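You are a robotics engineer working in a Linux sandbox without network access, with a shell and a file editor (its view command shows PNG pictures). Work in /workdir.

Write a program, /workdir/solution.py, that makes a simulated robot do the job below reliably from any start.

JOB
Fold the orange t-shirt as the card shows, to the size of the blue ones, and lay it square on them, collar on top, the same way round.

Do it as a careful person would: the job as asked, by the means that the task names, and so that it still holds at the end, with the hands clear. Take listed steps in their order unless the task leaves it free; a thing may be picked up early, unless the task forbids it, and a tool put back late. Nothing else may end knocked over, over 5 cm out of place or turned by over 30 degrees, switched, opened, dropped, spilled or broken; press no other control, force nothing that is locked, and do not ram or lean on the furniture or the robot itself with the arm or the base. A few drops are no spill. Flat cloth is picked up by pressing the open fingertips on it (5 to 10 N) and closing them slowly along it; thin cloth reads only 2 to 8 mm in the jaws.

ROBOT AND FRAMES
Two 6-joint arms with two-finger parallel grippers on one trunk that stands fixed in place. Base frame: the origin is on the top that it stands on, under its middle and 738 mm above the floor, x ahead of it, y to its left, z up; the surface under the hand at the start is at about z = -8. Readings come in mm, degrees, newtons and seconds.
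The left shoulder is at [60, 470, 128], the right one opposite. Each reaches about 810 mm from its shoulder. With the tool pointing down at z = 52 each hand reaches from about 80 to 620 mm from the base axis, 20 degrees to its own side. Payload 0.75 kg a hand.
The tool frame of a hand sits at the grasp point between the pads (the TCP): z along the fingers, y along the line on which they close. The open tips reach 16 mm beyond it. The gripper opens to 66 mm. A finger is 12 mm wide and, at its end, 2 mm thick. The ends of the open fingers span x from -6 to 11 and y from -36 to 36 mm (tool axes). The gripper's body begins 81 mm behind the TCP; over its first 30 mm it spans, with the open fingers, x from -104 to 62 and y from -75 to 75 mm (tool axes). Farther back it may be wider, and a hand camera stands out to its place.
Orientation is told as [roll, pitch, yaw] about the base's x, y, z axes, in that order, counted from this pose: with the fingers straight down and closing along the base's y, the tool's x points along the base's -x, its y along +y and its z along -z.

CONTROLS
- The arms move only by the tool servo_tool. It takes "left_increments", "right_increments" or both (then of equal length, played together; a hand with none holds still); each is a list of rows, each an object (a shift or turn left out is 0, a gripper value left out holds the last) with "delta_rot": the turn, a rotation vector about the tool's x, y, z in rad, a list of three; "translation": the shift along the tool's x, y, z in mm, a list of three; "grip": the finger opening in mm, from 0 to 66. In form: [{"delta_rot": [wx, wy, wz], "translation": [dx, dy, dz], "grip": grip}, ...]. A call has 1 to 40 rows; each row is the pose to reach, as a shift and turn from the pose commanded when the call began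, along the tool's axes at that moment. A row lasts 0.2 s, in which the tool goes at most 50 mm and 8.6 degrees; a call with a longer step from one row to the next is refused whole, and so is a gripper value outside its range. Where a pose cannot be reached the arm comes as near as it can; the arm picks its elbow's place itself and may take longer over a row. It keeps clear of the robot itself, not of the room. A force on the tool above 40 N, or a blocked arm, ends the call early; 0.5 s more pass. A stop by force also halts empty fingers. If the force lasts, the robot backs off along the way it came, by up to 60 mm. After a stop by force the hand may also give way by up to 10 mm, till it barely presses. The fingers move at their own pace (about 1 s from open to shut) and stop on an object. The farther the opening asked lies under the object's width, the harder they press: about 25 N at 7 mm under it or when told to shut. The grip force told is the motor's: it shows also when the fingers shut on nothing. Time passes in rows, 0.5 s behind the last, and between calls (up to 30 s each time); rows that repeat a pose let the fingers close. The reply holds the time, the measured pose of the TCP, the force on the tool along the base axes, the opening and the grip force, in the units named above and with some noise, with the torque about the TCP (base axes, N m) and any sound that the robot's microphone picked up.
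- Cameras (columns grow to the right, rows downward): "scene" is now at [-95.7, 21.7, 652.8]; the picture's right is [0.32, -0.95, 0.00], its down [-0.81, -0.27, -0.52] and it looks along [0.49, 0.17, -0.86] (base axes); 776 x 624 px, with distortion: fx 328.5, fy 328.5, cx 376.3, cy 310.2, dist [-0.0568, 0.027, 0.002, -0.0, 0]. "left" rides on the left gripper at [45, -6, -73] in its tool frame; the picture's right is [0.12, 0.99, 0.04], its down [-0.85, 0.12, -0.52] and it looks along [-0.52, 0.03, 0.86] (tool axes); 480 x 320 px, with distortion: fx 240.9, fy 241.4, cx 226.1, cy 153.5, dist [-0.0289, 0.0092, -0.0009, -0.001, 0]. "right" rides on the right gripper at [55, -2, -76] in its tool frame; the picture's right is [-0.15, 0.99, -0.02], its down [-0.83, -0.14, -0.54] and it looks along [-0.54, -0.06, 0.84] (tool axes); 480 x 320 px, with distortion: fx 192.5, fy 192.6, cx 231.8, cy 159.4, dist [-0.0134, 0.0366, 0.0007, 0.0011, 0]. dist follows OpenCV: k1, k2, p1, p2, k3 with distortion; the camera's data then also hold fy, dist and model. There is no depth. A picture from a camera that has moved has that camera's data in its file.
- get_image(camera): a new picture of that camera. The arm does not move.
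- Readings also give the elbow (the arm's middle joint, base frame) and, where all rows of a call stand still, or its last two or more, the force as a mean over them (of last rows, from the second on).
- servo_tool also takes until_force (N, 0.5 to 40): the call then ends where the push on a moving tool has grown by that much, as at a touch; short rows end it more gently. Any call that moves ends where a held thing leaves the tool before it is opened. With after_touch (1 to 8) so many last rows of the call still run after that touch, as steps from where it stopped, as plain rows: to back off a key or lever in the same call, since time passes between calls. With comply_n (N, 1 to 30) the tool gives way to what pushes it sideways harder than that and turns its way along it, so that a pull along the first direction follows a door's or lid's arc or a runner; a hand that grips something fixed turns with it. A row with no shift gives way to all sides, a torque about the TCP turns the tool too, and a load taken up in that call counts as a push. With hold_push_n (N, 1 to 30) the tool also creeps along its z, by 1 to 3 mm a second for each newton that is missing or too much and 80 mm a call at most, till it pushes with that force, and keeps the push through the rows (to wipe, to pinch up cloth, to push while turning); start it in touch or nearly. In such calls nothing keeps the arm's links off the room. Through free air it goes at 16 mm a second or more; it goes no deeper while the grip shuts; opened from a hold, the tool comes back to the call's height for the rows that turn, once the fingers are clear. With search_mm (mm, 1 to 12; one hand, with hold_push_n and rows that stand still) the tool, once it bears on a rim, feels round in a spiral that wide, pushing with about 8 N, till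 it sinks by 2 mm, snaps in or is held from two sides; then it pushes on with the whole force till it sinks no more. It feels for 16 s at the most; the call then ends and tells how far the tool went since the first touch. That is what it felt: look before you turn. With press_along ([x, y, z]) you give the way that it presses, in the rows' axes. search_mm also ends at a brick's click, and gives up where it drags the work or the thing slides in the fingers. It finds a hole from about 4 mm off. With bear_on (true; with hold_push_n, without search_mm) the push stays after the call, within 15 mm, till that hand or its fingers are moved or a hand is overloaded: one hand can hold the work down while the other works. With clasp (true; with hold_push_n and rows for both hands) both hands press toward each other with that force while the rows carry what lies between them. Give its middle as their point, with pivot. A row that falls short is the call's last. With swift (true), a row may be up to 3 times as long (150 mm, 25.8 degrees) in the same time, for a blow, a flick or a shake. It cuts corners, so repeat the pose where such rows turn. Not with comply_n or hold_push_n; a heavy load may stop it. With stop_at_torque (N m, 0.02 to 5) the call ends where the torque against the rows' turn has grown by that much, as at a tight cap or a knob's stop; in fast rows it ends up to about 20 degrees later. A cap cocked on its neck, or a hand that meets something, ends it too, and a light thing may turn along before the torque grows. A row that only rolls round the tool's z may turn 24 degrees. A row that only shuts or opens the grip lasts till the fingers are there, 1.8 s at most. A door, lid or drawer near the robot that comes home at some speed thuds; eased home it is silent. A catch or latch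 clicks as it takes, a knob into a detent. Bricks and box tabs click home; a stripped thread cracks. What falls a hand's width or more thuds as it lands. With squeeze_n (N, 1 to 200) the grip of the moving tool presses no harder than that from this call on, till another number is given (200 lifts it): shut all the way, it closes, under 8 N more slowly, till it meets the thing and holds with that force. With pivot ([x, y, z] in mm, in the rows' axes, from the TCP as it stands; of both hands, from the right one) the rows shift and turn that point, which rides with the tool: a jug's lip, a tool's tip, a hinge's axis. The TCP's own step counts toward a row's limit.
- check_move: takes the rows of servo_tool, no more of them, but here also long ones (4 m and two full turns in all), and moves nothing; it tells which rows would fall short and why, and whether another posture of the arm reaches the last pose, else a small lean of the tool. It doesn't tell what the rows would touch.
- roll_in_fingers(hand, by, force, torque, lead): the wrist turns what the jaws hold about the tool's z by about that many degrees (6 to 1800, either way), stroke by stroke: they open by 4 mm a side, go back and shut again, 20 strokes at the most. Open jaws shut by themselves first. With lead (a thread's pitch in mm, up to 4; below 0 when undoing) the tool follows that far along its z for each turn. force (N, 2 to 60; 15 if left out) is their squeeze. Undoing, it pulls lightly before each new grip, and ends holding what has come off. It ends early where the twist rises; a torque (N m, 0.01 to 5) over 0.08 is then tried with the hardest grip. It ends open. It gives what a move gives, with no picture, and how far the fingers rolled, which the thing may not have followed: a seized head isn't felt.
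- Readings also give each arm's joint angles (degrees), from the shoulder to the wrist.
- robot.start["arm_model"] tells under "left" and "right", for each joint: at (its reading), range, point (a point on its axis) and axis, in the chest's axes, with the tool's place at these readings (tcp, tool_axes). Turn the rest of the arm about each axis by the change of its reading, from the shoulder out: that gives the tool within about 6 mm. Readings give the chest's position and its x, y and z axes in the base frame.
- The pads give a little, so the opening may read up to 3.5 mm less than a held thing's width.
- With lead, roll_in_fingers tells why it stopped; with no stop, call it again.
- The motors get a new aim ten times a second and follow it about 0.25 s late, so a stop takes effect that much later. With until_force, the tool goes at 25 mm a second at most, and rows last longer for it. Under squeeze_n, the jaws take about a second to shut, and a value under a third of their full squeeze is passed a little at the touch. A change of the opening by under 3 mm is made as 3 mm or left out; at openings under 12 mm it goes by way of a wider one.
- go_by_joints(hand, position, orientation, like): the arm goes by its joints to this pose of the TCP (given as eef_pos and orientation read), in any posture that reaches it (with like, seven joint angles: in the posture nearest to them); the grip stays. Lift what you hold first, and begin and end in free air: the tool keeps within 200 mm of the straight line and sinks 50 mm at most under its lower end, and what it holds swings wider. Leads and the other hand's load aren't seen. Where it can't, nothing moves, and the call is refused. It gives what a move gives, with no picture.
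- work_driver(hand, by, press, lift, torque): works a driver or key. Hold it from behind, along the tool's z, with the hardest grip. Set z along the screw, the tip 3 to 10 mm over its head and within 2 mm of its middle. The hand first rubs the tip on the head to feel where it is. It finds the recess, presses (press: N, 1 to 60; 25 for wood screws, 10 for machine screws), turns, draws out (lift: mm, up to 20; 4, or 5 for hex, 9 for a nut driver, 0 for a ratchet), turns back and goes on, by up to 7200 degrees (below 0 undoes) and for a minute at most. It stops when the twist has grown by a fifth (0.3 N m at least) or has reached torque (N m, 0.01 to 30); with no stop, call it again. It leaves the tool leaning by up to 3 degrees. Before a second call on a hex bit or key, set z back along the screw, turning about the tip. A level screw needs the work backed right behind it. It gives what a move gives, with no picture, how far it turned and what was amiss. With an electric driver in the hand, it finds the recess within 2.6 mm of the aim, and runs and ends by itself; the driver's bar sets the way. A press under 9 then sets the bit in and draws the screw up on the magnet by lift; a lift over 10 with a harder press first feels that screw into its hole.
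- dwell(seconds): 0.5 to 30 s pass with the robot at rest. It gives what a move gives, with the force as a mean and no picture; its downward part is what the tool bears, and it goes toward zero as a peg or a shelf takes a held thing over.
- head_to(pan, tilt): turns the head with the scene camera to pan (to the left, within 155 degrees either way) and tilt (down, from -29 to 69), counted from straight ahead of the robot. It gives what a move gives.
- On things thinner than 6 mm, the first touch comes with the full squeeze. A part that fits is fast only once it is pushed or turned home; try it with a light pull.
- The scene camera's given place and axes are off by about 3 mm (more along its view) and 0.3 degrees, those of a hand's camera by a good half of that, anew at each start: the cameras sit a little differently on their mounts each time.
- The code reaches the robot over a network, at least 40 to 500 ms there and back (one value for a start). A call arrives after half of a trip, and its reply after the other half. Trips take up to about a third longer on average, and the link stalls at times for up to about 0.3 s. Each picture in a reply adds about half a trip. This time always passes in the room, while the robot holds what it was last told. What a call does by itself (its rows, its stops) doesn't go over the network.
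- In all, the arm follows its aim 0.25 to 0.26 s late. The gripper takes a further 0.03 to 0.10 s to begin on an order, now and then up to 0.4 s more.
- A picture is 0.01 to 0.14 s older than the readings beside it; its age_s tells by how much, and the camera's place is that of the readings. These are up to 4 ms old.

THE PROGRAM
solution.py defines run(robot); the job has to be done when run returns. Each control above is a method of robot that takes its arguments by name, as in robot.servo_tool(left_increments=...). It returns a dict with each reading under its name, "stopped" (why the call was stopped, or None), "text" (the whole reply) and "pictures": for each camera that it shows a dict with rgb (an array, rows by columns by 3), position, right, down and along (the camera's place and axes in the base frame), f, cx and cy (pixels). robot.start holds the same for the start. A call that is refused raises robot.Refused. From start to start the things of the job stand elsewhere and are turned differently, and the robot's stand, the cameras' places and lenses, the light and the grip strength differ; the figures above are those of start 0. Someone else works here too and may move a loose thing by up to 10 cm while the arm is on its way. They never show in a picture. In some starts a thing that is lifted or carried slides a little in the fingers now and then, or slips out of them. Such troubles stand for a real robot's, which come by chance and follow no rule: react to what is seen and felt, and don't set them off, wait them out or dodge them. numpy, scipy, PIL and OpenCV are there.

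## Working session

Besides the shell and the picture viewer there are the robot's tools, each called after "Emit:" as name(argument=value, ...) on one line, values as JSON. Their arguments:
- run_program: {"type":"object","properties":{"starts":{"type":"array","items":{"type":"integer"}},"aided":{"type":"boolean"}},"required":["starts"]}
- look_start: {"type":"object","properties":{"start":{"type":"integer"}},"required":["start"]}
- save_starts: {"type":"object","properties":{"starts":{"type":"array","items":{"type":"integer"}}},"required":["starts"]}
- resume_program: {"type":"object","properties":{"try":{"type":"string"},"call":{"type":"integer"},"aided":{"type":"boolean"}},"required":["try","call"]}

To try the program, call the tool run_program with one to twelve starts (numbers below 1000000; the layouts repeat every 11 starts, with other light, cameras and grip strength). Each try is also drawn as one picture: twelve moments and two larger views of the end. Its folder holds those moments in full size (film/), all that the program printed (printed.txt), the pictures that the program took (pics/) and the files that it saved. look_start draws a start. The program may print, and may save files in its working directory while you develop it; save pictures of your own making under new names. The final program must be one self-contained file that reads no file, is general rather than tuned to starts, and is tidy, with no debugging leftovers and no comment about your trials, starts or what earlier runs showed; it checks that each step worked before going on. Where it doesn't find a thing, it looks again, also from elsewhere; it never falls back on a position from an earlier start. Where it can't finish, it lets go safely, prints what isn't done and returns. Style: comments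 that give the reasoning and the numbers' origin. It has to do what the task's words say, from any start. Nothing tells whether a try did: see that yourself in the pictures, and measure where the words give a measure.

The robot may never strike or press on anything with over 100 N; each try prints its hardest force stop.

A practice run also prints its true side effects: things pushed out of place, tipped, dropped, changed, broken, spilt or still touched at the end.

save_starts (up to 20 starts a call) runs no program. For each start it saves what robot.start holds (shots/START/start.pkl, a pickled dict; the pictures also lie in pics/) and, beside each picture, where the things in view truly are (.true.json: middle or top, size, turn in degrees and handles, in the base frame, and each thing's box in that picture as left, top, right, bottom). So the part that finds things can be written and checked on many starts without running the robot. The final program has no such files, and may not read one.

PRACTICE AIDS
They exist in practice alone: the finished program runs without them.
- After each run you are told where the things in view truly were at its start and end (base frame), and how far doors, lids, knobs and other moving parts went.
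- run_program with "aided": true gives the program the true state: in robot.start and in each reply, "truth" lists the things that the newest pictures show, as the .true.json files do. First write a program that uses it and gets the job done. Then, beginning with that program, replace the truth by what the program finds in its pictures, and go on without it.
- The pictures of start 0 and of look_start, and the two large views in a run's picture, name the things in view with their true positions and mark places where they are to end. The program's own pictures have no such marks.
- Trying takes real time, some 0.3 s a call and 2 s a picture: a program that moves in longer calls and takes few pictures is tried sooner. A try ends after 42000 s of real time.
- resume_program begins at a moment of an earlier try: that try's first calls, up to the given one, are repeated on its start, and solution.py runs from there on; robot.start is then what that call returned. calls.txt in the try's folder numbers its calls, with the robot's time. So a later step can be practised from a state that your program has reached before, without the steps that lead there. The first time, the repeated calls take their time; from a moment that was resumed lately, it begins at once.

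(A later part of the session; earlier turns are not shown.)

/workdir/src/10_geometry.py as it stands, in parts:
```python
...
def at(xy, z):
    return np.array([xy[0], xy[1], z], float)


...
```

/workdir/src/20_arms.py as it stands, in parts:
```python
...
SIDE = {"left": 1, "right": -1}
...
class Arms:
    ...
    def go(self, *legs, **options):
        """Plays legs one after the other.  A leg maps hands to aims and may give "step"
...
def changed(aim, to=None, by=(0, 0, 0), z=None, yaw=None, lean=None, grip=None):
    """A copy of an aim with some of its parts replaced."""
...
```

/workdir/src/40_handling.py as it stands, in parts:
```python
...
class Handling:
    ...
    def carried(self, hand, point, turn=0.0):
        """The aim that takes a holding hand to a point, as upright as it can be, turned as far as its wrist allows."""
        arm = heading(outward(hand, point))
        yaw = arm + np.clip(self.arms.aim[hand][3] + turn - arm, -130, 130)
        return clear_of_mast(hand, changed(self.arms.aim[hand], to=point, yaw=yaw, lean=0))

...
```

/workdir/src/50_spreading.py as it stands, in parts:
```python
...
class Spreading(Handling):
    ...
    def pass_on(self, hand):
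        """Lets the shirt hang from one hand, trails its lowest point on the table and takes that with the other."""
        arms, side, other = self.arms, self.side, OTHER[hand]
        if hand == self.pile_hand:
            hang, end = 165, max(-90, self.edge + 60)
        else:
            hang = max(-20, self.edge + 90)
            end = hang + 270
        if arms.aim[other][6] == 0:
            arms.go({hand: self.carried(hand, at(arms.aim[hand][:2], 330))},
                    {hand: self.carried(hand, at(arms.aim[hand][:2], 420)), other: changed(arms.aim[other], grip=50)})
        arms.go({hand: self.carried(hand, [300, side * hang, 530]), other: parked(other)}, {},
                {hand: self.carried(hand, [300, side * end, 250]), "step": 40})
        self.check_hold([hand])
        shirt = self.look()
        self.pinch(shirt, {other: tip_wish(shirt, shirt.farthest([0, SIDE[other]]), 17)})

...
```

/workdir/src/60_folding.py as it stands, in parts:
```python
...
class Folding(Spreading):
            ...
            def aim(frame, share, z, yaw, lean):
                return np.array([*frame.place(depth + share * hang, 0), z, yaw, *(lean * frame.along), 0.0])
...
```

```bash
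cd /workdir; cat src/60_folding.py dev/exp4.py dev/trace.py dev/build.sh dev/runmock.py dev/mocktest.py
```

```text
# ---------------------------------------------------------------------------
# Steps 2 to 4 of the card.
# ---------------------------------------------------------------------------


class Folding(Spreading):
    def carry_over(self, shirt, wishes, ways, rest, opening=44):
        """Folds: pinches the cloth and takes each grip along its way in an arch, to end rest mm above the table."""
        self.pinch(shirt, wishes, opening=opening, slack=60, lift=14)
        starts = {hand: self.arms.aim[hand][:2] for hand in wishes}
        # An arch of half the way would hold the cloth taut over the fold; a lower one rolls it and drags nothing.
        self.arms.go(*[{**apart({hand: self.carried(hand, at(starts[hand] + share * way, self.floor[hand] + rest * base
                                                             + rise * np.linalg.norm(way)))
                                 for hand, way in ways.items()}), "step": 32}
                       for share, rise, base in ((0.2, 0.25, 0.7), (0.5, 0.36, 0.8), (0.85, 0.14, 1.3), (1, 0, 1))])
        self.check_hold(wishes)
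        self.robot.snap()  #DEV
        self.let_go(list(wishes), away={hand: 12 * unit(way) for hand, way in ways.items()}, opening=24)

    def fold_side(self, shirt, spread, side):
        u, v = spread.local(shirt.points)
        corner = shirt.points[np.argmax(side * v - u)]
        sleeve = shirt.points[np.argmax(side * v + 0.6 * u)]
        wishes = [tip_wish(shirt, sleeve, 13), tip_wish(shirt, corner)]
        ways = [-side * spread.across * (2 * side * spread.local(wish[0])[1] - self.pile.width - 4) for wish in wishes]
        near = "left" if side > 0 else "right"
        hands = (near, OTHER[near])
        if self.two_handed and self.stances(dict(zip(hands, wishes)), 60)[1]:
            self.carry_over(shirt, dict(zip(hands, wishes)), dict(zip(hands, ways)), 18)
        else:
            self.carry_over(shirt, {near: wishes[0]}, {near: ways[0]}, 20)
            shirt = self.look()
            tip = shirt.farthest(side * spread.across - spread.along, corner)
            self.carry_over(shirt, {near: tip_wish(shirt, tip)}, {near: ways[1] + corner - tip}, 15)

    def fold_hem_up(self, shirt, spread):
        strip = Oblong(shirt.points, spread.along)
        log('strip', strip.width, strip.length, heading(strip.along))  #DEV
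        wishes = {hand: tip_wish(shirt, shirt.farthest(SIDE[hand] * strip.across - strip.along), 17) for hand in HANDS}
        fold = strip.length - self.pile.length
        ways = {hand: strip.along * (2 * (fold - strip.local(wish[0])[0]) - 10) for hand, wish in wishes.items()}
        self.carry_over(shirt, wishes, ways, 26, opening=50)

    def turn_onto_pile(self, shirt, spread):
        arms, hand, pile = self.arms, self.pile_hand, self.pile
        packet = Oblong(shirt.points, spread.along)
        log('packet', packet.width, packet.length, heading(packet.along))  #DEV
        depth, opening = 24, 64
        hang, top = packet.length - depth, self.floor[hand] + 40

        def route(yaw, end_yaw, lean, end_lean):
            def aim(frame, share, z, yaw, lean):
                return np.array([*frame.place(depth + share * hang, 0), z, yaw, *(lean * frame.along), 0.0])
            return [aim(packet, 0, self.floor[hand] + opening / 2 * np.sin(np.radians(lean)), yaw, lean),
                    aim(packet, 0.35, 0.65 * hang, yaw, 0), aim(packet, 0.7, hang + 80, yaw, 0),
                    aim(pile, 1.08, top + hang + 40, end_yaw, 0), aim(pile, 0.6, top + 0.72 * hang, end_yaw, 0.2 * end_lean),
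                    aim(pile, 0.15, top + 0.3 * hang, end_yaw, 0.7 * end_lean), aim(pile, 0, top + 16, end_yaw, end_lean)]

        arm = heading(outward(hand, packet.origin))
        routes = (route(yaw, yaw + turn, lean, end_lean) for lean in (self.scoop_lean, 0) for end_lean in (50, 30)
                  for yaw in arm + wrap(heading(packet.along) + np.array([90, -90]) - arm)
                  for turn in wrap(heading(-pile.along) - heading(packet.along)) + np.array([0, 360, -360])
                  if abs(yaw + turn - heading(outward(hand, pile.middle))) < 190)
        aims = next((aims for aims in routes if arms.can_follow(hand, [changed(aims[0], z=TRAVEL_Z, lean=0)] + aims)), None)
        if aims is None:
            raise Trouble("there is no way to the pile")
        lean = np.linalg.norm(aims[0][4:6])
        log('route', aims[0], aims[-1])  #DEV
        aim = self.correct(self.hover({hand: aims[0]}, opening, 42), shirt, {hand: packet.origin}, 12)[hand]
        aim[2] -= 3 * give(hand, aim)
        arms.go({hand: aim, "rows": 3}, *[{hand: changed(aim, by=[0, 0, -0.07 * lean * k + 1.5 * (k % 2)], grip=max(0, opening - 16 * k))}
                                        for k in range(1, 6)])
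        self.robot.snap('scene', hand)  #DEV
        self.check_hold([hand])
        arms.go(*[{hand: aim, "step": 35} for aim in aims[1:3]])
        self.robot.snap()  #DEV
        arms.go({hand: aims[3], "step": 35})
        self.robot.snap()  #DEV
        arms.go(*[{hand: aim, "step": 28} for aim in aims[4:]])
        self.robot.snap('scene', hand)  #DEV
        aim = arms.aim[hand]
        arms.go({hand: changed(aim, by=[0, 0, 3], grip=20)}, {hand: changed(aim, by=[0, 0, 6], grip=20)},
                {hand: changed(aim, by=at(-45 * pile.along, 20), grip=20), "step": 20})
        self.park()


def run(robot):
    sid = start_id(robot)
    robot = Spy(robot); job = robot.job = Folding(robot)
    job.shoulder_v = (120, 138, 155)[sid % 3]; job.two_handed = sid % 2 == 1 or sid in (2, 6); job.scoop_lean = (0, 25)[sid // 3 % 2]
    log('variants', job.shoulder_v, job.two_handed, job.scoop_lean)
    job.survey()
    def attempt(f):
        try: return f()
        except Trouble as e:
            log('TROUBLE', e); job.let_go(HANDS); return 'trouble'
    attempt(job.draw_out)
    attempt(lambda: job.lay_diagonally(job.look())); last = 'diagonal'
    for k in range(6):
        shirt = job.look()
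        if k == 5 and last != 'shoulders': return
        last = attempt(lambda: job.spread_step(shirt, last)); log('STEP', last)
        if last is None: break
    else: job.look(); return
    spread = Spread(shirt)
    attempt(lambda: job.fold_side(shirt, spread, -job.side))
    attempt(lambda: job.fold_side(job.look(), spread, job.side))
    attempt(lambda: job.fold_hem_up(job.look(8), spread))
    attempt(lambda: job.turn_onto_pile(job.look(12), spread))
    job.look(50)


# ===== development tracing (not part of the final program) =====
import pickle as _pickle, time as _time, sys as _sys
np.set_printoptions(precision=1, suppress=True, linewidth=220)
_LOG = open('log.txt', 'w', buffering=1)
def log(*a): _LOG.write(' '.join(f'{x:.2f}' if isinstance(x, float) else str(x) for x in a) + '\n')
class Spy:
    def __init__(s, robot):
        s.r = robot; s.start = robot.start; s.Refused = robot.Refused; s.n = 0; s.t0 = _time.time(); s.T = None; s.B = None; s.shots = []; s.job = None; s.marks = []; s.see(robot.start)
    def see(s, o):
        for th in o.get('truth') or []:
            if 'orange' in th['name']: s.T = th
        b = [th for th in o.get('truth') or [] if 'blue' in th['name']]
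        if b: s.B = max(b, key=lambda t: t['top_z'])
    def __getattr__(s, name):
        def call(**kw):
            f = _sys._getframe(1); st = []
            while f and f.f_code.co_name not in ('run', '<module>'):
                if f.f_code.co_name not in ('go', '_play', 'do', 'attempt', 'picture', 'look', 'snap', 'work', '<lambda>', 'spread_step'): st.append(f.f_code.co_name)
                f = f.f_back
            tag = '.'.join(st[:3][::-1])
            try: o = getattr(s.r, name)(**kw)
            except s.Refused as e: log('REFUSED', tag, e); raise
            s.n += 1; s.see(o)
            line = f"{s.n} t={o.get('time_s')} r={_time.time()-s.t0:.0f} {name[:5]} {tag}"
            for h in HANDS:
                if name != 'check_move' and (h + '_increments' in kw or kw.get('hand') == h):
                    a = Arms.__new__(Arms); a.reply = o
                    line += f" | {h[0]} {a.measured(h)} g{o[h+'_grip_force']:.0f} F{np.round(o[h+'_ft_force']).astype(int)}"
            if name == 'get_image':
                p = o['pictures'][kw['camera']]
                s.shots.append(dict(tag=tag, n=s.n, cam=kw['camera'], pic={k: v for k, v in p.items() if k != 'rgb'}, T=s.T, B=s.B, marks=[],
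                                    st={h: v.copy() for h, v in s.job.arms.aim.items()}, z=getattr(s.job, 'table', -5), yc=getattr(s.job, 'lane', 0),
                                    job={k: v for k, v in vars(s.job).items() if isinstance(v, (int, float, str, dict))}))
                s.save()
                if s.T and kw['camera'] == 'scene': line += f" {np.array(s.T['own_corners'] + [s.T['neck']]).astype(int).tolist()} open {s.T['lies_open']} top {s.T['top_z']}"
            log(' '.join(line.split()))
            extra = [x for x in o['text'].split('\n') if x and not x.startswith(('time_s', 'left_', 'right_', 'chest', 'head', 'left joints', 'right joints', 'stops so', 'picture'))]
            if extra and name != 'get_image': log('   TEXT', extra)
            return o
        return call
    def note(s, *a):
        log('   note', *a); s.shots[-1]['note'] = a; s.save()
    def snap(s, *cams):
        for c in cams or ['scene']: s.get_image(camera=c); s.shots[-1]['snap'] = True; s.save()
    def save(s): _pickle.dump(s.shots, open('shots.pkl', 'wb'))
    def mark(s, *pts):
        sc = [x for x in s.shots if x['cam'] == 'scene' and not x.get('snap')]
        if sc: sc[-1]['marks'].append(np.array([np.asarray(p, float)[:2] for p in pts])); s.save()
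#!/bin/sh
cd /workdir && cat src/*.py dev/trace.py dev/ids.py $1 > solution.py
import sys,os,runpy,time,shutil,traceback; sys.path.insert(0,'/workdir/dev')
from mock import *
state=sys.argv[1]
for st in map(int,sys.argv[2].split(',')):
    d=f'/workdir/runs/mock_start{st}'; shutil.rmtree(d,ignore_errors=True); os.makedirs(d+'/pics'); os.chdir(d); t=time.time()
    m=Mock(st,state,seed=st+100*int(sys.argv[3]) if len(sys.argv)>3 else st)
    try: runpy.run_path('/workdir/solution.py')['run'](m)
    except Exception: traceback.print_exc()
    S=pickle.load(open('shots.pkl','rb')) if os.path.exists('shots.pkl') else []
    for k,(im,s) in enumerate(zip(m.pics[1:],S)): cv2.imwrite(f'pics/{k+1:03d}_{s["cam"]}.png',im[:,:,::-1])
    print('start',st,'robot s',round(m.t),'busy',round(m.busy),'real',round(time.time()-t))
def run(robot):
    import os
    sid = start_id(robot); M = robot
    robot = Spy(robot); job = robot.job = Folding(robot)
    job.shoulder_v = (120, 138, 155)[sid % 3]; job.two_handed = True; job.scoop_lean = (0, 25)[sid // 3 % 2]
    job.survey(); log('lane', job.lane, job.edge)
    def attempt(f):
        try: return f()
        except Trouble as e:
            log('TROUBLE', e); job.let_go(HANDS); return 'trouble'
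    def reset():
        M.flat(HEM_X, job.lane); return job.look()
    what = os.environ.get('W', 'sthf')
    if 's' in what: shirt = reset(); attempt(lambda: job.lay_by_shoulders(shirt, Spread(shirt))); job.look()
    if 't' in what:
        shirt = reset(); attempt(lambda: job.turn_face_down(shirt, Spread(shirt)))
        log('STEP', attempt(lambda: job.spread_step(job.look(), 'turn'))); job.look()
    if 'f' in what:
        shirt = reset(); spread = Spread(shirt)
        attempt(lambda: job.fold_side(shirt, spread, -job.side))
        attempt(lambda: job.fold_side(job.look(), spread, job.side))
        attempt(lambda: job.fold_hem_up(job.look(8), spread))
        attempt(lambda: job.turn_onto_pile(job.look(12), spread))
        job.look(50)
```

```bash
cd /workdir; sed -i 's/hang, end = 165, max(-90/hang, end = 150, max(-90/; s/\[300, side \* hang, 530\]/[300, side * hang, 520]/' src/50_spreading.py; dev/build.sh dev/exp4.py; timeout 550 python3 dev/runmock.py heap 4,7,1,2; grep -h "TROUBLE\|GAP\|STEP" runs/mock_start{4,7,1,2}/log.txt; cat dev/exp3.py | sed -n 1,113p
```

```text
start 4 robot s 195 busy 108 real 16
start 7 robot s 189 busy 107 real 15
start 1 robot s 171 busy 85 real 13
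start 2 robot s 107 busy 21 real 5
GAP 5.89 195.83
GAP -39.61 183.91
STEP hem
STEP hem
STEP hem
STEP turn
GAP -23.51 181.40
STEP diagonal
GAP -20.18 176.42
GAP 2.84 175.91
GAP -49.56 177.89
GAP -27.44 156.65
GAP -0.55 193.40
STEP diagonal
STEP hem
STEP hem
STEP hem
STEP hem
GAP 4.96 194.54
STEP hem
STEP hem
STEP hem
STEP shoulders
STEP hem
TROUBLE the right hand holds nothing
TROUBLE the left hand holds nothing
STEP trouble
TROUBLE the left hand holds nothing
STEP trouble
TROUBLE the left hand holds nothing
STEP trouble
TROUBLE the left hand holds nothing
STEP trouble
TROUBLE the left hand holds nothing
STEP trouble
class Job(Handling):
    def survey(self):
        for hand in HANDS: self.arms.jump(hand, parked(hand))
        self.robot.head_to(pan=0, tilt=54)
        picture = self.picture()
        colours = level_map(picture, 0.0)
        taken = largest(is_orange(colours)) | largest(is_blue(colours))
        room = ndimage.distance_transform_edt(~taken)
        aims = {}
        for hand in HANDS:
            spots = np.array([(x, y * SIDE[hand]) for y in (130, 200, 270, 340) for x in (440, 480, 330, 140)], float)
            spot = spots[np.argmax(np.minimum(value_at(room, spots), 60))]
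            aims[hand] = changed(parked(hand), to=at(spot, -10), yaw=heading(outward(hand, spot)))
        aims = self.hover(aims, 20)
        self.arms.go({**aims, "rows": 4})
        self.floor = {hand: self.arms.measured(hand)[2] for hand in HANDS}
        self.table = float(np.mean(list(self.floor.values())))
        self.park()
        self.pile = places(largest(is_blue(level_map(picture, self.table + 28))))
        self.free = "left" if self.pile[:, 1].mean() < 0 else "right"
        self.side = SIDE[self.free]
        self.edge = float((self.pile[:, 1] * self.side).max())
        self.lane = self.side * max(0, self.edge + 170)

    def corner_wish(self, shirt, tip, depth=19):
        out = shirt.pointing(tip)
        self.robot.mark(tip, tip - depth * out)
        return tip - depth * out, left_of(out)

    def draw_out(self):
        arms, side = self.arms, self.side
        shirt = self.look(35)
        middle = shirt.points.mean(0)
        hand = self.free if middle[1] * side > -30 else OTHER[self.free]
        aim = changed(parked(hand), to=at(middle, self.table + 42), yaw=heading(outward(hand, middle)))
        arms.go({hand: changed(aim, z=140)}, {hand: aim, "step": 35}, *[{hand: changed(aim, by=[0, 0, -1.5 * k], grip=0)} for k in (1, 2, 3, 4)],
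                {hand: changed(aim, z=200, grip=0)})
        self.check_hold([hand])
        y = max(-60, self.edge + 90)
        arms.go({hand: self.carried(hand, [320, side * y, 370])}, {hand: self.carried(hand, [320, side * (y + 290), 45]), "step": 45})
        self.let_go([hand])

    def diagonal(self):
        arms, side = self.arms, self.side
        first, second = OTHER[self.free], self.free
        shirt = self.look()
        self.pinch({first: self.corner_wish(shirt, shirt.farthest([0, -side]))})
        y = max(-90, self.edge + 60)
        arms.go({first: self.carried(first, [300, side * 165, 520])}, {}, {first: self.carried(first, [300, side * y, 250]), "step": 40})
        shirt = self.look()
        self.pinch({second: self.corner_wish(shirt, shirt.farthest([0, side]))})
        lane = side * max(0, self.edge + 275)
        arms.go({second: self.carried(second, [380, lane + side * 170, 340]), first: self.carried(first, [380, lane - side * 170, 340])})
        width = self.stretch(480)
        arms.go(self.pair(np.array([490, lane]), 310, width), {**self.pair(np.array([225, lane]), 35, width), "step": 45})
        self.let_go(HANDS)

    def lay(self, width, variant):
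        arms = self.arms
        P = lambda x, z: self.pair(np.array([x, self.lane]), z + self.table, width)
        if variant == 0:
            arms.go({**P(550, 420), "step": 35}, {**P(190, 40), "step": 45}, {**P(NEAR_X, 14), "step": 30})
        elif variant == 1:
            arms.go({**P(520, 430), "step": 45}, {}, {**P(400, 330), "step": 85}, {**P(200, 50), "step": 90}, {**P(NEAR_X, 14), "step": 45}, swift=True)
        elif variant == 2:
            arms.go({**P(300, 440), "step": 45}, {**P(480, 420), "step": 100}, {**P(380, 250), "step": 110}, {**P(220, 50), "step": 95}, {**P(NEAR_X, 14), "step": 45}, swift=True)

    def assign(self, shirt, a, b):
        best = None
        for p, q in ((a, b), (b, a)):
            if abs(wrap(heading(p - q) - 90)) > 110: continue
            w = {"left": self.corner_wish(shirt, p), "right": self.corner_wish(shirt, q)}
            cost, aims = best_postures({h: (at(v[0], self.table), v[1]) for h, v in w.items()}, 90)
            if aims: yield cost + .2 * abs(wrap(heading(p - q) - 90)), w

def run(robot):
    sid = start_id(robot)
    robot = Spy(robot); job = robot.job = Job(robot); arms = job.arms
    job.survey(); side = job.side
    def attempt(f):
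        try: f()
        except Trouble as e:
            log('TROUBLE', e); job.let_go(HANDS)
    attempt(job.draw_out); attempt(job.diagonal)
    def cycle():
        shirt = job.look()
        H = np.array(robot.T['own_corners'])[:2, :2]
        C = np.array([c[0] for c in shirt.corners()])
        tips = [C[dist(C, h).argmin()] for h in H]
        log('corner errors', [round(float(dist(t, h))) for t, h in zip(tips, H)])
        if dist(*tips) < 120: tips[1] = C[np.argmin(abs(dist(C, tips[0]) - 290))]
        # face down results if the left hand takes the first hem corner
        ways = [(c + 100 * (dist(w['left'][0], H[0]) > dist(w['right'][0], H[0])), k, w) for k, (c, w) in enumerate(job.assign(shirt, *tips))]
        if not ways:
            tip = min(tips, key=lambda t: abs(t[1])); hand = 'left' if tip[1] > 0 else 'right'; log('fetch')
            job.pinch({hand: job.corner_wish(shirt, tip)}, slack=90)
            arms.go({hand: job.carried(hand, [np.clip(tip[0], 170, 400), 0, 50])}); job.let_go([hand]); return
        w = min(ways)[2]; swap = dist(w['left'][0], H[0]) > dist(w['right'][0], H[0])
        job.pinch(w, slack=90)
        if swap and k > 0:
            log('swap'); ang = 0 if side > 0 else 180
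            job.lift_pair(np.array([300, side * 130]), 400, ang)
            width = np.linalg.norm(job.span())
            arms.go(job.pair(np.array([300, side * 140]), 170, width, ang), job.pair(np.array([290, side * max(-40, job.edge + 65)]), job.table + 14, width, ang))
        else:
            v = (sid + k) % 3; log('variant', v)
            job.lift_pair(np.array([380, job.lane]), 450)
            width = job.stretch(300 if np.linalg.norm(job.span()) < 280 else 400); log('width', width)
            job.picture()
            job.lay(width, v)
        job.let_go(HANDS)
    for k in range(4): attempt(cycle)
    job.look()
```

```bash
cd /workdir; for s in 4 7; do grep -A1 "GAP" runs/mock_start$s/log.txt | cut -c1-200; done; head -30 runs/mock_start2/log.txt | cut -c1-200
```

```text
GAP 5.89 195.83
27 t=48.6 r=3 servo pass_on.pinch.hover | l [298.2 75.4 30. -70.7 0. 0. 44. ] g0 F[0 0 4]
--
GAP -39.61 183.91
30 t=53.6 r=3 servo lay_diagonally.pass_on | l [298.2 75.4 420. -70.7 16.5 -27.4 4. ] g20 F[0 0 4] | r [300. -8. 250. 128.2 3.7 7.1 50. ] g0 F[0 0 4]
--
GAP -23.51 181.40
94 t=172.2 r=13 servo lay_diagonally.pass_on | l [ 291.2 147.1 420. -106.3 11.6 -16.3 4. ] g20 F[0 0 4] | r [300. -8. 250. 89.7 3.7 7.1 50. ] g0 F[0 0 4]
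GAP -20.18 176.42
27 t=49.6 r=3 servo pass_on.pinch.hover | l [328.4 -94.5 26. -44.4 11.4 -11.2 44. ] g0 F[0 0 4]
--
GAP 2.84 175.91
29 t=52.2 r=3 servo lay_diagonally.pass_on.pinch | l [322. -87.7 41.6 -44.4 11.4 -11.2 4. ] g20 F[ 0 0 27]
GAP -49.56 177.89
30 t=54.4 r=3 servo lay_diagonally.pass_on | l [324.4 -87.5 420. -44.4 24.9 -52.4 4. ] g20 F[0 0 4] | r [300. -90. 250. 88. 0. 0. 50.] g0 F[0 0 4]
GAP -27.44 156.65
31 t=59.2 r=4 servo lay_diagonally.pass_on | l [300. 250. 250. -44.4 -0. 0. 4. ] g20 F[0 0 4] | r [ 300. -440. 230. 0. 0. 0. 50.] g0 F[0 0 4]
--
GAP -0.55 193.40
52 t=95.2 r=7 servo lay_diagonally.pass_on | l [294.3 102. 420. -74.7 14. -21.9 4. ] g20 F[0 0 4] | r [300. -90. 250. 74.5 0. 0. 50. ] g0 F[0 0 4]
variants 155 True 0
1 t=1.5 r=0 go_by survey.jump | l [300. 440. 230. -0. 0. 0. 66.] g0 F[0 0 4]
2 t=3.0 r=0 go_by survey.jump | r [ 300. -440. 230. 0. 0. 0. 66.] g0 F[0 0 4]
3 t=4.2 r=0 head_ survey
4 t=4.4 r=0 get_i survey [[321, -67, -4], [327, -63, -4], [316, -102, -4], [375, -106, -4], [302, -82, -4]] open 0.5 top 16.0
5 t=6.8 r=0 servo survey.hover | l [440. 130. 20. -41.8 0. 0. 20. ] g0 F[0 0 4] | r [ 440. -130. 20. 41.8 0. 0. 20. ] g0 F[0 0 4]
6 t=8.0 r=0 servo survey | l [440. 130. -6. -41.8 0. 0. 20. ] g0 F[ 0 0 10] | r [ 440. -130. -6. 41.8 0. 0. 20. ] g0 F[ 0 0 10]
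7 t=10.6 r=0 servo survey.park | l [300. 440. 230. 0. 0. 0. 50.] g0 F[0 0 4] | r [ 300. -440. 230. -0. 0. 0. 50.] g0 F[0 0 4]
8 t=10.8 r=0 get_i survey [[321, -67, -4], [327, -63, -4], [316, -102, -4], [375, -106, -4], [302, -82, -4]] open 0.5 top 16.0
9 t=11.0 r=0 get_i draw_out [[321, -67, -4], [327, -63, -4], [316, -102, -4], [375, -106, -4], [302, -82, -4]] open 0.5 top 16.0
10 t=15.2 r=1 servo draw_out | r [309.9 -77.7 200. 57.5 0. 0. 4. ] g20 F[0 0 4]
11 t=18.8 r=1 servo draw_out | r [ 320. -250. 45. 57.5 0. 0. 4. ] g20 F[0 0 4]
12 t=20.2 r=1 servo draw_out.let_go | r [ 320. -250. 135. 57.5 0. 0. 30. ] g0 F[0 0 4]
13 t=22.2 r=1 servo draw_out.let_go.park | r [ 300. -440. 230. -0. 0. 0. 50.] g0 F[0 0 4]
14 t=22.4 r=1 get_i [[325, -253, 17], [324, -246, 32], [312, -252, 32], [297, -215, -3], [320, -250, 49]] open 0.5 top 49.0
15 t=26.0 r=1 servo fetch.pinch.hover | r [ 315.3 -223.7 26. 110.2 0. 0. 44. ] g0 F[0 0 4]
16 t=26.2 r=1 get_i fetch.pinch.correct
   note [0. 0.] [ 315.3 -223.7]
17 t=28.6 r=1 servo lay_diagonally.fetch.pinch | r [ 315.3 -223.7 22.2 110.2 0. 0. 4. ] g20 F[0 0 4]
18 t=30.0 r=2 servo lay_diagonally.fetch | r [300. -0. 50. 110.2 0. 0. 4. ] g20 F[0 0 4]
19 t=31.4 r=2 servo lay_diagonally.fetch.let_go | r [300. -0. 140. 110.2 0. 0. 30. ] g0 F[0 0 4]
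20 t=34.8 r=2 servo fetch.let_go.park | r [ 300. -440. 230. -0. 0. 0. 50.] g0 F[0 0 4]
21 t=35.0 r=2 get_i lay_diagonally [[306, -75, -4], [305, 6, 36], [290, -96, -4], [294, 6, 36], [298, -24, 0]] open 0.5 top 54.0
22 t=38.0 r=2 servo lay_diagonally.pinch.hover | l [317.4 2.2 26. -91.1 0. 0. 44. ] g0 F[0 0 4]
23 t=38.2 r=2 get_i lay_diagonally.pinch.correct
   note [0. 0.] [317.4   2.2]
24 t=40.6 r=2 servo lay_diagonally.pinch | l [317.4 2.2 19.9 -91.1 0. 0. 4. ] g20 F[0 0 4]
25 t=46.0 r=2 servo lay_diagonally.pass_on | l [300. 90. 250. -91.1 0. 0. 4. ] g20 F[0 0 4] | r [ 300. -440. 230. 0. 0. 0. 50.] g0 F[0 0 4]
26 t=46.2 r=2 get_i lay_diagonally.pass_on [[304, 78, 131], [300, 90, 254], [284, 87, 106], [298, 85, 131], [308, 99, 218]] open 0.5 top 259.0
27 t=49.6 r=3 servo pass_on.pinch.hover | r [430.4 101.4 26. 98.7 -6.1 39.5 44. ] g0 F[0 0 4]
```

```bash
cd /workdir; for s in 0 1 2 3 4 5 6 7 8 9 10 17; do echo "== $s"; grep "diagonal" runs/009_start$s/log.txt | sed -n '4,7p' | cut -c1-210; done
```

```text
== 0
16 t=35.4 r=324 servo diagonal | r [298.6 -29. 244.9 98. 1.6 3. 2.7] g3 F[ -8 -16 -10]
17 t=None r=327 get_i diagonal [[302, -81, 199], [268, -88, -7], [279, 125, -7], [364, -18, 39], [292, 20, -3]] open 0.23 top 272.0
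18 t=38.4 r=375 servo diagonal.pinch.hover | l [276.3 147. 26.5 -72.5 -0.3 0.4 50.5] g0 F[ 1 -2 3]
19 t=40.9 r=419 servo diagonal.pinch | l [273.6 152. 14. -72.6 -1.1 1.5 4.3] g16 F[ 0 -1 -8]
== 1
16 t=38.1 r=327 servo diagonal | r [301.5 -61.5 247.4 101. -0.1 -0.1 5.1] g22 F[0 0 3]
17 t=None r=333 get_i diagonal [[303, -93, 164], [270, -105, 2], [281, 127, 0], [301, -60, 246], [309, -59, 10]] open 0.22 top 274.0
18 t=41.9 r=388 servo diagonal.pinch.hover | l [296.3 132.8 28. -84.3 -0.3 0.3 50.2] g0 F[ 1 -2 4]
19 t=44.7 r=433 servo diagonal.pinch | l [291.8 135.4 15.1 -84.7 -1.2 1.7 4.2] g33 F[ 0 0 -7]
== 2
16 t=36.9 r=300 servo diagonal | l [299.1 89.8 246.5 -92.8 -0. -0.1 5.1] g4 F[-1 0 4]
17 t=None r=303 get_i diagonal [[303, 95, 235], [295, 93, 4], [389, -158, 1], [277, 69, -6], [249, -112, -5]] open 0.23 top 268.0
18 t=41.2 r=372 servo diagonal.pinch.hover | r [ 389.6 -153.8 21.6 121.6 -0.7 -0.6 50.1] g0 F[1 1 4]
19 t=43.8 r=414 servo diagonal.pinch | r [ 385.4 -157.7 5.6 122. -1.7 -1.9 3.6] g4 F[ 1 1 -7]
== 3
16 t=40.7 r=324 servo diagonal | l [299.6 87.3 247.7 -88.5 0.1 -0.1 3.8] g29 F[ 0 -1 3]
17 t=None r=330 get_i diagonal [[298, 99, 256], [259, 101, -5], [280, -201, 3], [393, -53, 23], [254, -24, 0]] open 0.25 top 270.0
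18 t=44.8 r=387 servo diagonal.pinch.hover | r [ 304.3 -179.7 22.3 83.8 -0.3 -0.4 50.2] g0 F[2 1 4]
19 t=47.6 r=437 servo diagonal.pinch | r [ 300. -182.7 11. 83.9 -1.3 -1.7 3.5] g29 F[ 1 0 -8]
== 4
16 t=33.7 r=315 servo diagonal | r [298.4 -0.9 242.1 85. 3.9 8.3 3.3] g32 F[-10 -18 -11]
17 t=None r=317 get_i diagonal [[297, -1, 183], [314, -40, 130], [199, 54, 1], [387, -11, -2], [336, 139, -1]] open 0.21 top 283.0
18 t=36.9 r=371 servo diagonal.pinch.hover | l [306.2 159.3 29.1 -80.8 -0.3 0.4 50.3] g0 F[1 0 4]
19 t=39.5 r=420 servo diagonal.pinch | l [301.8 160.5 16.4 -81.3 -1.5 1.7 3.3] g5 F[ 1 -1 -7]
== 5
16 t=36.9 r=313 servo diagonal | l [300.2 86.1 248. -95.1 -0. -0.1 4.9] g29 F[-1 1 3]
17 t=None r=316 get_i diagonal [[301, 94, 248], [369, 110, 5], [322, -118, -8], [282, 79, -8], [249, -136, -8]] open 0.23 top 268.0
18 t=40.9 r=385 servo diagonal.pinch.hover | r [ 312.4 -152.7 18.6 113.2 -0.2 -0.4 49.7] g0 F[2 2 4]
19 t=43.5 r=433 servo diagonal.pinch | r [ 309.4 -153.7 5.7 113.8 -1.1 -1.9 1.6] g29 F[ 1 0 -8]
== 6
16 t=38.4 r=322 servo diagonal | l [ 299.6 87.2 246.3 -120.4 -0.1 -0. 3.9] g33 F[ 1 -2 2]
17 t=None r=326 get_i diagonal [[305, 102, 258], [365, 30, -1], [265, -118, -3], [295, 71, -3], [241, -109, 1]] open 0.23 top 264.0
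18 t=42.2 r=382 servo diagonal.pinch.hover | r [ 310.9 -169.4 26.4 88.9 -0.3 -0.4 50.4] g0 F[2 1 4]
19 t=44.8 r=429 servo diagonal.pinch | r [ 309.1 -173. 13.8 89.3 -1.4 -1.6 4. ] g4 F[-1 0 -8]
== 7
16 t=39.7 r=367 servo diagonal | r [302.4 -87.4 246.7 92.1 0. -0.1 6.4] g16 F[0 0 2]
17 t=None r=374 get_i diagonal [[303, -87, 223], [232, -114, 135], [226, 97, -5], [367, -42, -5], [297, 71, -4]] open 0.21 top 276.0
18 t=44.5 r=463 servo diagonal.pinch.hover | l [ 356.7 118.9 22.7 -119.9 -0.4 0.3 50.2] g0 F[1 0 4]
19 t=47.3 r=524 servo diagonal.pinch | l [ 349.9 119.6 6.3 -120.5 -1.6 2. 3.5] g22 F[ 1 -1 -7]
== 8
16 t=34.2 r=318 servo diagonal | r [298.6 -32.8 242.1 92.2 1.3 2.9 7.4] g8 F[-10 -19 -11]
17 t=None r=320 get_i diagonal [[299, -26, 234], [300, -57, 52], [274, 71, 0], [317, -34, 0], [357, 158, 4]] open 0.23 top 256.0
18 t=38.2 r=371 servo diagonal.pinch.hover | l [ 335.2 170.7 28.2 -107.8 -0.2 0.3 50.3] g0 F[ 1 -1 4]
19 t=41.3 r=422 servo diagonal.pinch | l [ 332.2 173.2 16. -108.4 -1.5 1.6 2.1] g25 F[ 0 0 -6]
== 9
16 t=38.8 r=357 servo diagonal | l [297.7 33.1 242.6 -87.2 1.4 -2.9 6.1] g16 F[-4 7 -4]
17 t=None r=363 get_i diagonal [[293, 31, 241], [367, -13, 24], [317, -133, -2], [300, 3, -2], [261, -34, -1]] open 0.19 top 271.0
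18 t=44.0 r=422 servo diagonal.pinch.hover | r [ 307.9 -151. 28. 124.9 -0.4 -0.3 50.2] g0 F[2 1 5]
19 t=46.9 r=466 servo diagonal.pinch | r [ 300.3 -152.5 16.6 125.1 -1.3 -1.5 4.8] g6 F[-1 1 -7]
== 10
16 t=38.6 r=314 servo diagonal | l [299.4 85.8 245.9 -99.4 -0. -0.2 3.4] g7 F[0 0 2]
17 t=None r=319 get_i diagonal [[307, 105, 251], [276, 100, -1], [323, -191, -2], [307, 17, -2], [246, -171, -1]] open 0.28 top 270.0
18 t=43.1 r=386 servo diagonal.pinch.hover | r [ 305.9 -196.6 31.1 117.1 -0.2 -0.2 50.9] g0 F[1 1 6]
19 t=45.8 r=433 servo diagonal.pinch | r [ 308.3 -200.8 17.2 117.3 -1.1 -1.3 4. ] g8 F[ 0 0 -8]
== 17
16 t=37.6 r=329 servo diagonal | l [ 299.9 87.8 247.2 -101.4 -0. -0.1 4.1] g33 F[0 0 4]
17 t=None r=331 get_i diagonal [[296, 104, 262], [257, 84, -3], [311, -112, -3], [297, 34, -3], [274, -131, 2]] open 0.22 top 271.0
18 t=41.0 r=392 servo diagonal.pinch.hover | r [ 311.7 -150.4 26.1 75.1 -0.2 -0.5 50.5] g0 F[1 1 5]
19 t=43.6 r=442 servo diagonal.pinch | r [ 308.7 -153.5 13.5 75.4 -1.3 -1.8 2.5] g33 F[ 1 0 -7]
```

```bash
cd /workdir; python3 - <<'E'
p='src/50_spreading.py'; s=open(p).read()
s=s.replace('''            arms.go({hand: self.carried(hand, at(arms.aim[hand][:2], 330))},
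                    {hand: self.carried(hand, at(arms.aim[hand][:2], 420)), other: changed(arms.aim[other], grip=50)})''','''            aside = arms.aim[hand][:2] + [0, 50 * SIDE[hand]]
            arms.go({hand: self.carried(hand, at(aside, 330))},
                    {hand: self.carried(hand, at(aside, 420)), other: changed(arms.aim[other], grip=50)})''')
open(p,'w').write(s)
E
dev/build.sh dev/exp4.py; timeout 550 python3 dev/runmock.py heap 4,8,3; grep -h "TROUBLE\|GAP\|STEP" runs/mock_start{4,8,3}/log.txt | tr '\n' ';'
```

```text
start 4 robot s 176 busy 94 real 13
start 8 robot s 107 busy 21 real 5
start 3 robot s 151 busy 77 real 12
GAP 5.89 195.83;GAP -24.13 184.35;STEP side;STEP hem;STEP hem;STEP hem;GAP 2.73 181.94;STEP diagonal;TROUBLE the left hand holds nothing;TROUBLE the right hand holds nothing;STEP trouble;TROUBLE the right hand holds nothing;STEP trouble;TROUBLE the right hand holds nothing;STEP trouble;TROUBLE the right hand holds nothing;STEP trouble;TROUBLE the right hand holds nothing;STEP trouble;STEP side;STEP hem;STEP hem;STEP hem;STEP hem;
```

Emit:
run_program(starts=[0,1,2,3,4,5,6,7,8,9,10,17], aided=true)

```text
start 0: the program ran to its end; ended at 241 s after 135 calls; force stops 0; side effects: none; picture: runs/010_start0/film.png
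truly, at the start (base frame, mm): orange t-shirt middle [190.0, 219.0, 20.0], its own corners (two of the hem, then the upper outer ends) [[198.0, 168.0, -7.0], [168.0, 226.0, -7.0], [128.0, 282.0, -7.0], [256.0, 182.0, -7.0]], the middle of its top edge [175.0, 274.0, 13.0], 20% lying open; folded blue t-shirt middle [224.0, -185.0, 21.0]; folded blue t-shirt middle [230.0, -190.0, 1.0]; clothes peg box middle [790.0, -413.0, 42.0], turned -90.0 degrees
truly, at the end (base frame, mm): orange t-shirt middle [239.0, -196.0, 52.0], its own corners (two of the hem, then the upper outer ends) [[253.0, -163.0, 33.0], [295.0, -252.0, 33.0], [381.0, -195.0, 13.0], [319.0, -112.0, 32.0]], the middle of its top edge [279.0, -186.0, 42.0], 28% lying open; folded blue t-shirt middle [224.0, -184.0, 20.0]; folded blue t-shirt middle [230.0, -190.0, 1.0]

start 1: the program ran to its end; ended at 208 s after 98 calls; force stops 1, the hardest at 44 N; side effects: none; picture: runs/010_start1/film.png
truly, at the start (base frame, mm): orange t-shirt middle [172.0, 118.0, 26.0], its own corners (two of the hem, then the upper outer ends) [[178.0, 66.0, -1.0], [150.0, 126.0, -2.0], [113.0, 183.0, -2.0], [237.0, 78.0, -2.0]], the middle of its top edge [159.0, 173.0, 19.0], 20% lying open; folded blue t-shirt middle [262.0, -213.0, 27.0]; folded blue t-shirt middle [269.0, -219.0, 7.0]; clothes peg box middle [763.0, -483.0, 47.0], turned -94.0 degrees
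truly, at the end (base frame, mm): orange t-shirt middle [258.0, 108.0, 2.0], its own corners (two of the hem, then the upper outer ends) [[302.0, -38.0, -1.0], [76.0, -91.0, 4.0], [113.0, 246.0, 22.0], [454.0, 126.0, -2.0]], the middle of its top edge [301.0, 286.0, -1.0], 82% lying open; folded blue t-shirt middle [262.0, -213.0, 27.0]; folded blue t-shirt middle [269.0, -219.0, 7.0]

start 2: the program ran to its end; ended at 186 s after 100 calls; force stops 0; side effects: none; picture: runs/010_start2/film.png
truly, at the start (base frame, mm): orange t-shirt middle [322.0, -84.0, 22.0], its own corners (two of the hem, then the upper outer ends) [[342.0, -37.0, -5.0], [336.0, -102.0, -6.0], [341.0, -170.0, -6.0], [286.0, -18.0, -6.0]], the middle of its top edge [306.0, -139.0, 15.0], 20% lying open; folded blue t-shirt middle [297.0, 303.0, 23.0]; folded blue t-shirt middle [289.0, 306.0, 3.0]
truly, at the end (base frame, mm): orange t-shirt middle [369.0, 322.0, 44.0], its own corners (two of the hem, then the upper outer ends) [[308.0, 210.0, 34.0], [271.0, 338.0, 38.0], [330.0, 306.0, 54.0], [359.0, 280.0, 52.0]], the middle of its top edge [268.0, 283.0, 35.0], 23% lying open; folded blue t-shirt middle [297.0, 303.0, 22.0]; folded blue t-shirt middle [290.0, 306.0, 3.0]

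start 3: the program ran to its end; ended at 225 s after 111 calls; force stops 1, the hardest at 53 N; side effects: none; picture: runs/010_start3/film.png
truly, at the start (base frame, mm): orange t-shirt middle [327.0, -115.0, 22.0], its own corners (two of the hem, then the upper outer ends) [[343.0, -65.0, -5.0], [344.0, -131.0, -6.0], [356.0, -198.0, -6.0], [284.0, -52.0, -6.0]], the middle of its top edge [318.0, -171.0, 15.0], 20% lying open; folded blue t-shirt middle [337.0, 285.0, 23.0]; folded blue t-shirt middle [329.0, 287.0, 3.0]
truly, at the end (base frame, mm): orange t-shirt middle [323.0, -38.0, 4.0], its own corners (two of the hem, then the upper outer ends) [[88.0, -80.0, 2.0], [116.0, 10.0, 11.0], [432.0, 65.0, -6.0], [395.0, -113.0, 0.0]], the middle of its top edge [517.0, -43.0, -5.0], 47% lying open; folding card middle [-164.0, -4.0, 126.0], turned 93.0 degrees; folded blue t-shirt middle [337.0, 285.0, 23.0]; folded blue t-shirt middle [329.0, 287.0, 3.0]

start 4: the program ran to its end; ended at 222 s after 126 calls; force stops 0; side effects: none; picture: runs/010_start4/film.png
truly, at the start (base frame, mm): orange t-shirt middle [270.0, 207.0, 26.0], its own corners (two of the hem, then the upper outer ends) [[267.0, 156.0, -1.0], [251.0, 219.0, -2.0], [224.0, 282.0, -2.0], [327.0, 157.0, -2.0]], the middle of its top edge [267.0, 264.0, 19.0], 20% lying open; clothes peg box middle [752.0, -453.0, 47.0], turned -96.0 degrees; folded blue t-shirt middle [133.0, -166.0, 27.0]; folded blue t-shirt middle [140.0, -170.0, 7.0]
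truly, at the end (base frame, mm): orange t-shirt middle [123.0, -163.0, 59.0], its own corners (two of the hem, then the upper outer ends) [[202.0, -64.0, 65.0], [213.0, -231.0, 49.0], [184.0, -231.0, 78.0], [177.0, -99.0, 69.0]], the middle of its top edge [206.0, -158.0, 41.0], 23% lying open; folded blue t-shirt middle [133.0, -166.0, 27.0]; folded blue t-shirt middle [140.0, -170.0, 7.0]

start 5: the program ran to its end; ended at 210 s after 107 calls; force stops 0; side effects: none; picture: runs/010_start5/film.png
truly, at the start (base frame, mm): orange t-shirt middle [314.0, -116.0, 19.0], its own corners (two of the hem, then the upper outer ends) [[317.0, -65.0, -8.0], [334.0, -128.0, -9.0], [362.0, -190.0, -8.0], [257.0, -67.0, -8.0]], the middle of its top edge [318.0, -173.0, 12.0], 21% lying open; folded blue t-shirt middle [357.0, 276.0, 20.0]; folded blue t-shirt middle [356.0, 284.0, 0.0]
truly, at the end (base frame, mm): orange t-shirt middle [226.0, -77.0, -1.0], its own corners (two of the hem, then the upper outer ends) [[408.0, -233.0, 1.0], [413.0, 77.0, -5.0], [123.0, 60.0, 4.0], [94.0, -220.0, 7.0]], the middle of its top edge [253.0, -99.0, 6.0], 60% lying open; folded blue t-shirt middle [357.0, 276.0, 20.0]; folded blue t-shirt middle [356.0, 284.0, 0.0]

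start 6: the program ran to its end; ended at 188 s after 100 calls; force stops 0; side effects: none; picture: runs/010_start6/film.png
truly, at the start (base frame, mm): orange t-shirt middle [270.0, 3.0, 24.0], its own corners (two of the hem, then the upper outer ends) [[277.0, 54.0, -3.0], [289.0, -11.0, -4.0], [312.0, -75.0, -3.0], [217.0, 57.0, -3.0]], the middle of its top edge [270.0, -54.0, 17.0], 20% lying open; folded blue t-shirt middle [293.0, 385.0, 25.0]; folded blue t-shirt middle [287.0, 390.0, 5.0]
truly, at the end (base frame, mm): orange t-shirt middle [287.0, 392.0, 53.0], its own corners (two of the hem, then the upper outer ends) [[281.0, 323.0, 37.0], [202.0, 449.0, 37.0], [136.0, 368.0, 13.0], [312.0, 404.0, 40.0]], the middle of its top edge [225.0, 389.0, 38.0], 25% lying open; folded blue t-shirt middle [294.0, 385.0, 25.0]; folded blue t-shirt middle [287.0, 390.0, 5.0]

start 7: the program ran to its end; ended at 229 s after 111 calls; force stops 1, the hardest at 57 N; side effects: none; picture: runs/010_start7/film.png
truly, at the start (base frame, mm): orange t-shirt middle [252.0, 54.0, 23.0], its own corners (two of the hem, then the upper outer ends) [[249.0, 2.0, -5.0], [232.0, 66.0, -5.0], [205.0, 128.0, -5.0], [309.0, 4.0, -5.0]], the middle of its top edge [248.0, 111.0, 16.0], 20% lying open; folding card middle [693.0, -21.0, 127.0], turned -84.0 degrees; folded blue t-shirt middle [310.0, -434.0, 24.0]; folded blue t-shirt middle [318.0, -436.0, 4.0]
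truly, at the end (base frame, mm): orange t-shirt middle [414.0, -377.0, 28.0], its own corners (two of the hem, then the upper outer ends) [[301.0, -375.0, 36.0], [217.0, -493.0, 36.0], [452.0, -358.0, -5.0], [477.0, -221.0, -4.0]], the middle of its top edge [536.0, -302.0, -4.0], 37% lying open; folded blue t-shirt middle [310.0, -434.0, 23.0]; folded blue t-shirt middle [318.0, -436.0, 4.0]; flower pot middle [636.0, 605.0, 40.0], turned -32.0 degrees

start 8: the program crashed; ended at 11 s after 8 calls; force stops 0; side effects: none; picture: runs/010_start8/film.png
truly, at the start (base frame, mm): orange t-shirt middle [264.0, 207.0, 28.0], its own corners (two of the hem, then the upper outer ends) [[238.0, 163.0, 0.0], [252.0, 227.0, 0.0], [256.0, 295.0, 0.0], [292.0, 137.0, 0.0]], the middle of its top edge [286.0, 260.0, 21.0], 20% lying open; clothes peg box middle [742.0, -438.0, 49.0], turned -97.0 degrees; folded blue t-shirt middle [187.0, -200.0, 29.0]; folded blue t-shirt middle [191.0, -207.0, 9.0]; folding card middle [674.0, 180.0, 132.0], turned -88.0 degrees
truly, at the end (base frame, mm): orange t-shirt middle [264.0, 207.0, 28.0], its own corners (two of the hem, then the upper outer ends) [[238.0, 163.0, 0.0], [252.0, 227.0, 0.0], [256.0, 295.0, 0.0], [292.0, 137.0, 0.0]], the middle of its top edge [286.0, 260.0, 21.0], 20% lying open; folded blue t-shirt middle [187.0, -200.0, 29.0]; folded blue t-shirt middle [191.0, -207.0, 9.0]
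solution.py:444: RuntimeWarning: invalid value encountered in subtract
  slope = np.polyfit(4 * np.arange(len(left)), (left - right) / 2, 1)[0]
solution.py:446: RuntimeWarning: invalid value encountered in subtract
  super().__init__(self.place((top - bottom) / 2, np.median(left - right) / 2),
Traceback (most recent call last):
  File "solution.py", line 960, in run
    job.survey()
    ~~~~~~~~~~^^
  File "solution.py", line 665, in survey
    self.pile = find_pile(self.picture(), self.table)
                ~~~~~~~~~^^^^^^^^^^^^^^^^^^^^^^^^^^^^
  File "solution.py", line 465, in find_pile
    return Oblong(points, along * np.sign((collar - points.mean(0)) @ along))
  File "solution.py", line 442, in __init__
    left, right = (border(u, side * v, 0.65 * u.min(), 0.65 * u.max()) for side in (1, -1))
    ^^^^^^^^^^^
  File "solution.py", line 442, in <genexpr>
    left, right = (border(u, side * v, 0.65 * u.min(), 0.65 * u.max()) for side in (1, -1))
                   ~~~~~~^^^^^^^^^^^^^^^^^^^^^^^^^^^^^^^^^^^^^^^^^^^^^
  File "solution.py", line 430, in border
    tops = np.full(int(np.ceil((high - low) / 4)), -np.inf)
                   ~~~^^^^^^^^^^^^^^^^^^^^^^^^^^^
ValueError: cannot convert float NaN to integer

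start 9: the program ran to its end; ended at 229 s after 103 calls; force stops 1, the hardest at 44 N; side effects: none; picture: runs/010_start9/film.png
truly, at the start (base frame, mm): orange t-shirt middle [308.0, -261.0, 26.0], its own corners (two of the hem, then the upper outer ends) [[343.0, -224.0, -2.0], [316.0, -283.0, -2.0], [296.0, -349.0, -2.0], [296.0, -186.0, -2.0]], the middle of its top edge [274.0, -307.0, 19.0], 20% lying open; folded blue t-shirt middle [266.0, 215.0, 27.0]; folded blue t-shirt middle [258.0, 213.0, 7.0]
truly, at the end (base frame, mm): orange t-shirt middle [281.0, 30.0, 34.0], its own corners (two of the hem, then the upper outer ends) [[292.0, 87.0, 46.0], [222.0, 93.0, -1.0], [243.0, 77.0, 22.0], [360.0, 64.0, -2.0]], the middle of its top edge [292.0, 37.0, 47.0], 16% lying open; folded blue t-shirt middle [266.0, 216.0, 26.0]; folded blue t-shirt middle [258.0, 213.0, 7.0]

start 10: the program ran to its end; ended at 223 s after 114 calls; force stops 0; side effects: none; picture: runs/010_start10/film.png
truly, at the start (base frame, mm): orange t-shirt middle [298.0, -19.0, 26.0], its own corners (two of the hem, then the upper outer ends) [[311.0, 31.0, -1.0], [315.0, -34.0, -2.0], [330.0, -101.0, -2.0], [252.0, 41.0, -2.0]], the middle of its top edge [291.0, -75.0, 19.0], 20% lying open; folded blue t-shirt middle [422.0, 362.0, 27.0]; folded blue t-shirt middle [413.0, 362.0, 7.0]
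truly, at the end (base frame, mm): orange t-shirt middle [411.0, 356.0, 58.0], its own corners (two of the hem, then the upper outer ends) [[426.0, 231.0, 32.0], [339.0, 332.0, 39.0], [324.0, 354.0, 66.0], [419.0, 287.0, 70.0]], the middle of its top edge [363.0, 292.0, 52.0], 26% lying open; folded blue t-shirt middle [422.0, 362.0, 26.0]; folded blue t-shirt middle [414.0, 362.0, 7.0]

start 17: the program ran to its end; ended at 184 s after 100 calls; force stops 0; side effects: cp tee is still touched; picture: runs/010_start17/film.png
truly, at the start (base frame, mm): orange t-shirt middle [270.0, 3.0, 24.0], its own corners (two of the hem, then the upper outer ends) [[277.0, 54.0, -3.0], [289.0, -11.0, -4.0], [312.0, -75.0, -3.0], [217.0, 57.0, -3.0]], the middle of its top edge [270.0, -54.0, 17.0], 20% lying open; folded blue t-shirt middle [293.0, 385.0, 25.0]; folded blue t-shirt middle [287.0, 390.0, 5.0]
truly, at the end (base frame, mm): orange t-shirt middle [299.0, 386.0, 53.0], its own corners (two of the hem, then the upper outer ends) [[230.0, 313.0, 37.0], [218.0, 405.0, 40.0], [223.0, 417.0, 51.0], [267.0, 386.0, 58.0]], the middle of its top edge [176.0, 381.0, 36.0], 24% lying open; folded blue t-shirt middle [294.0, 385.0, 24.0]; folded blue t-shirt middle [287.0, 390.0, 5.0]
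```

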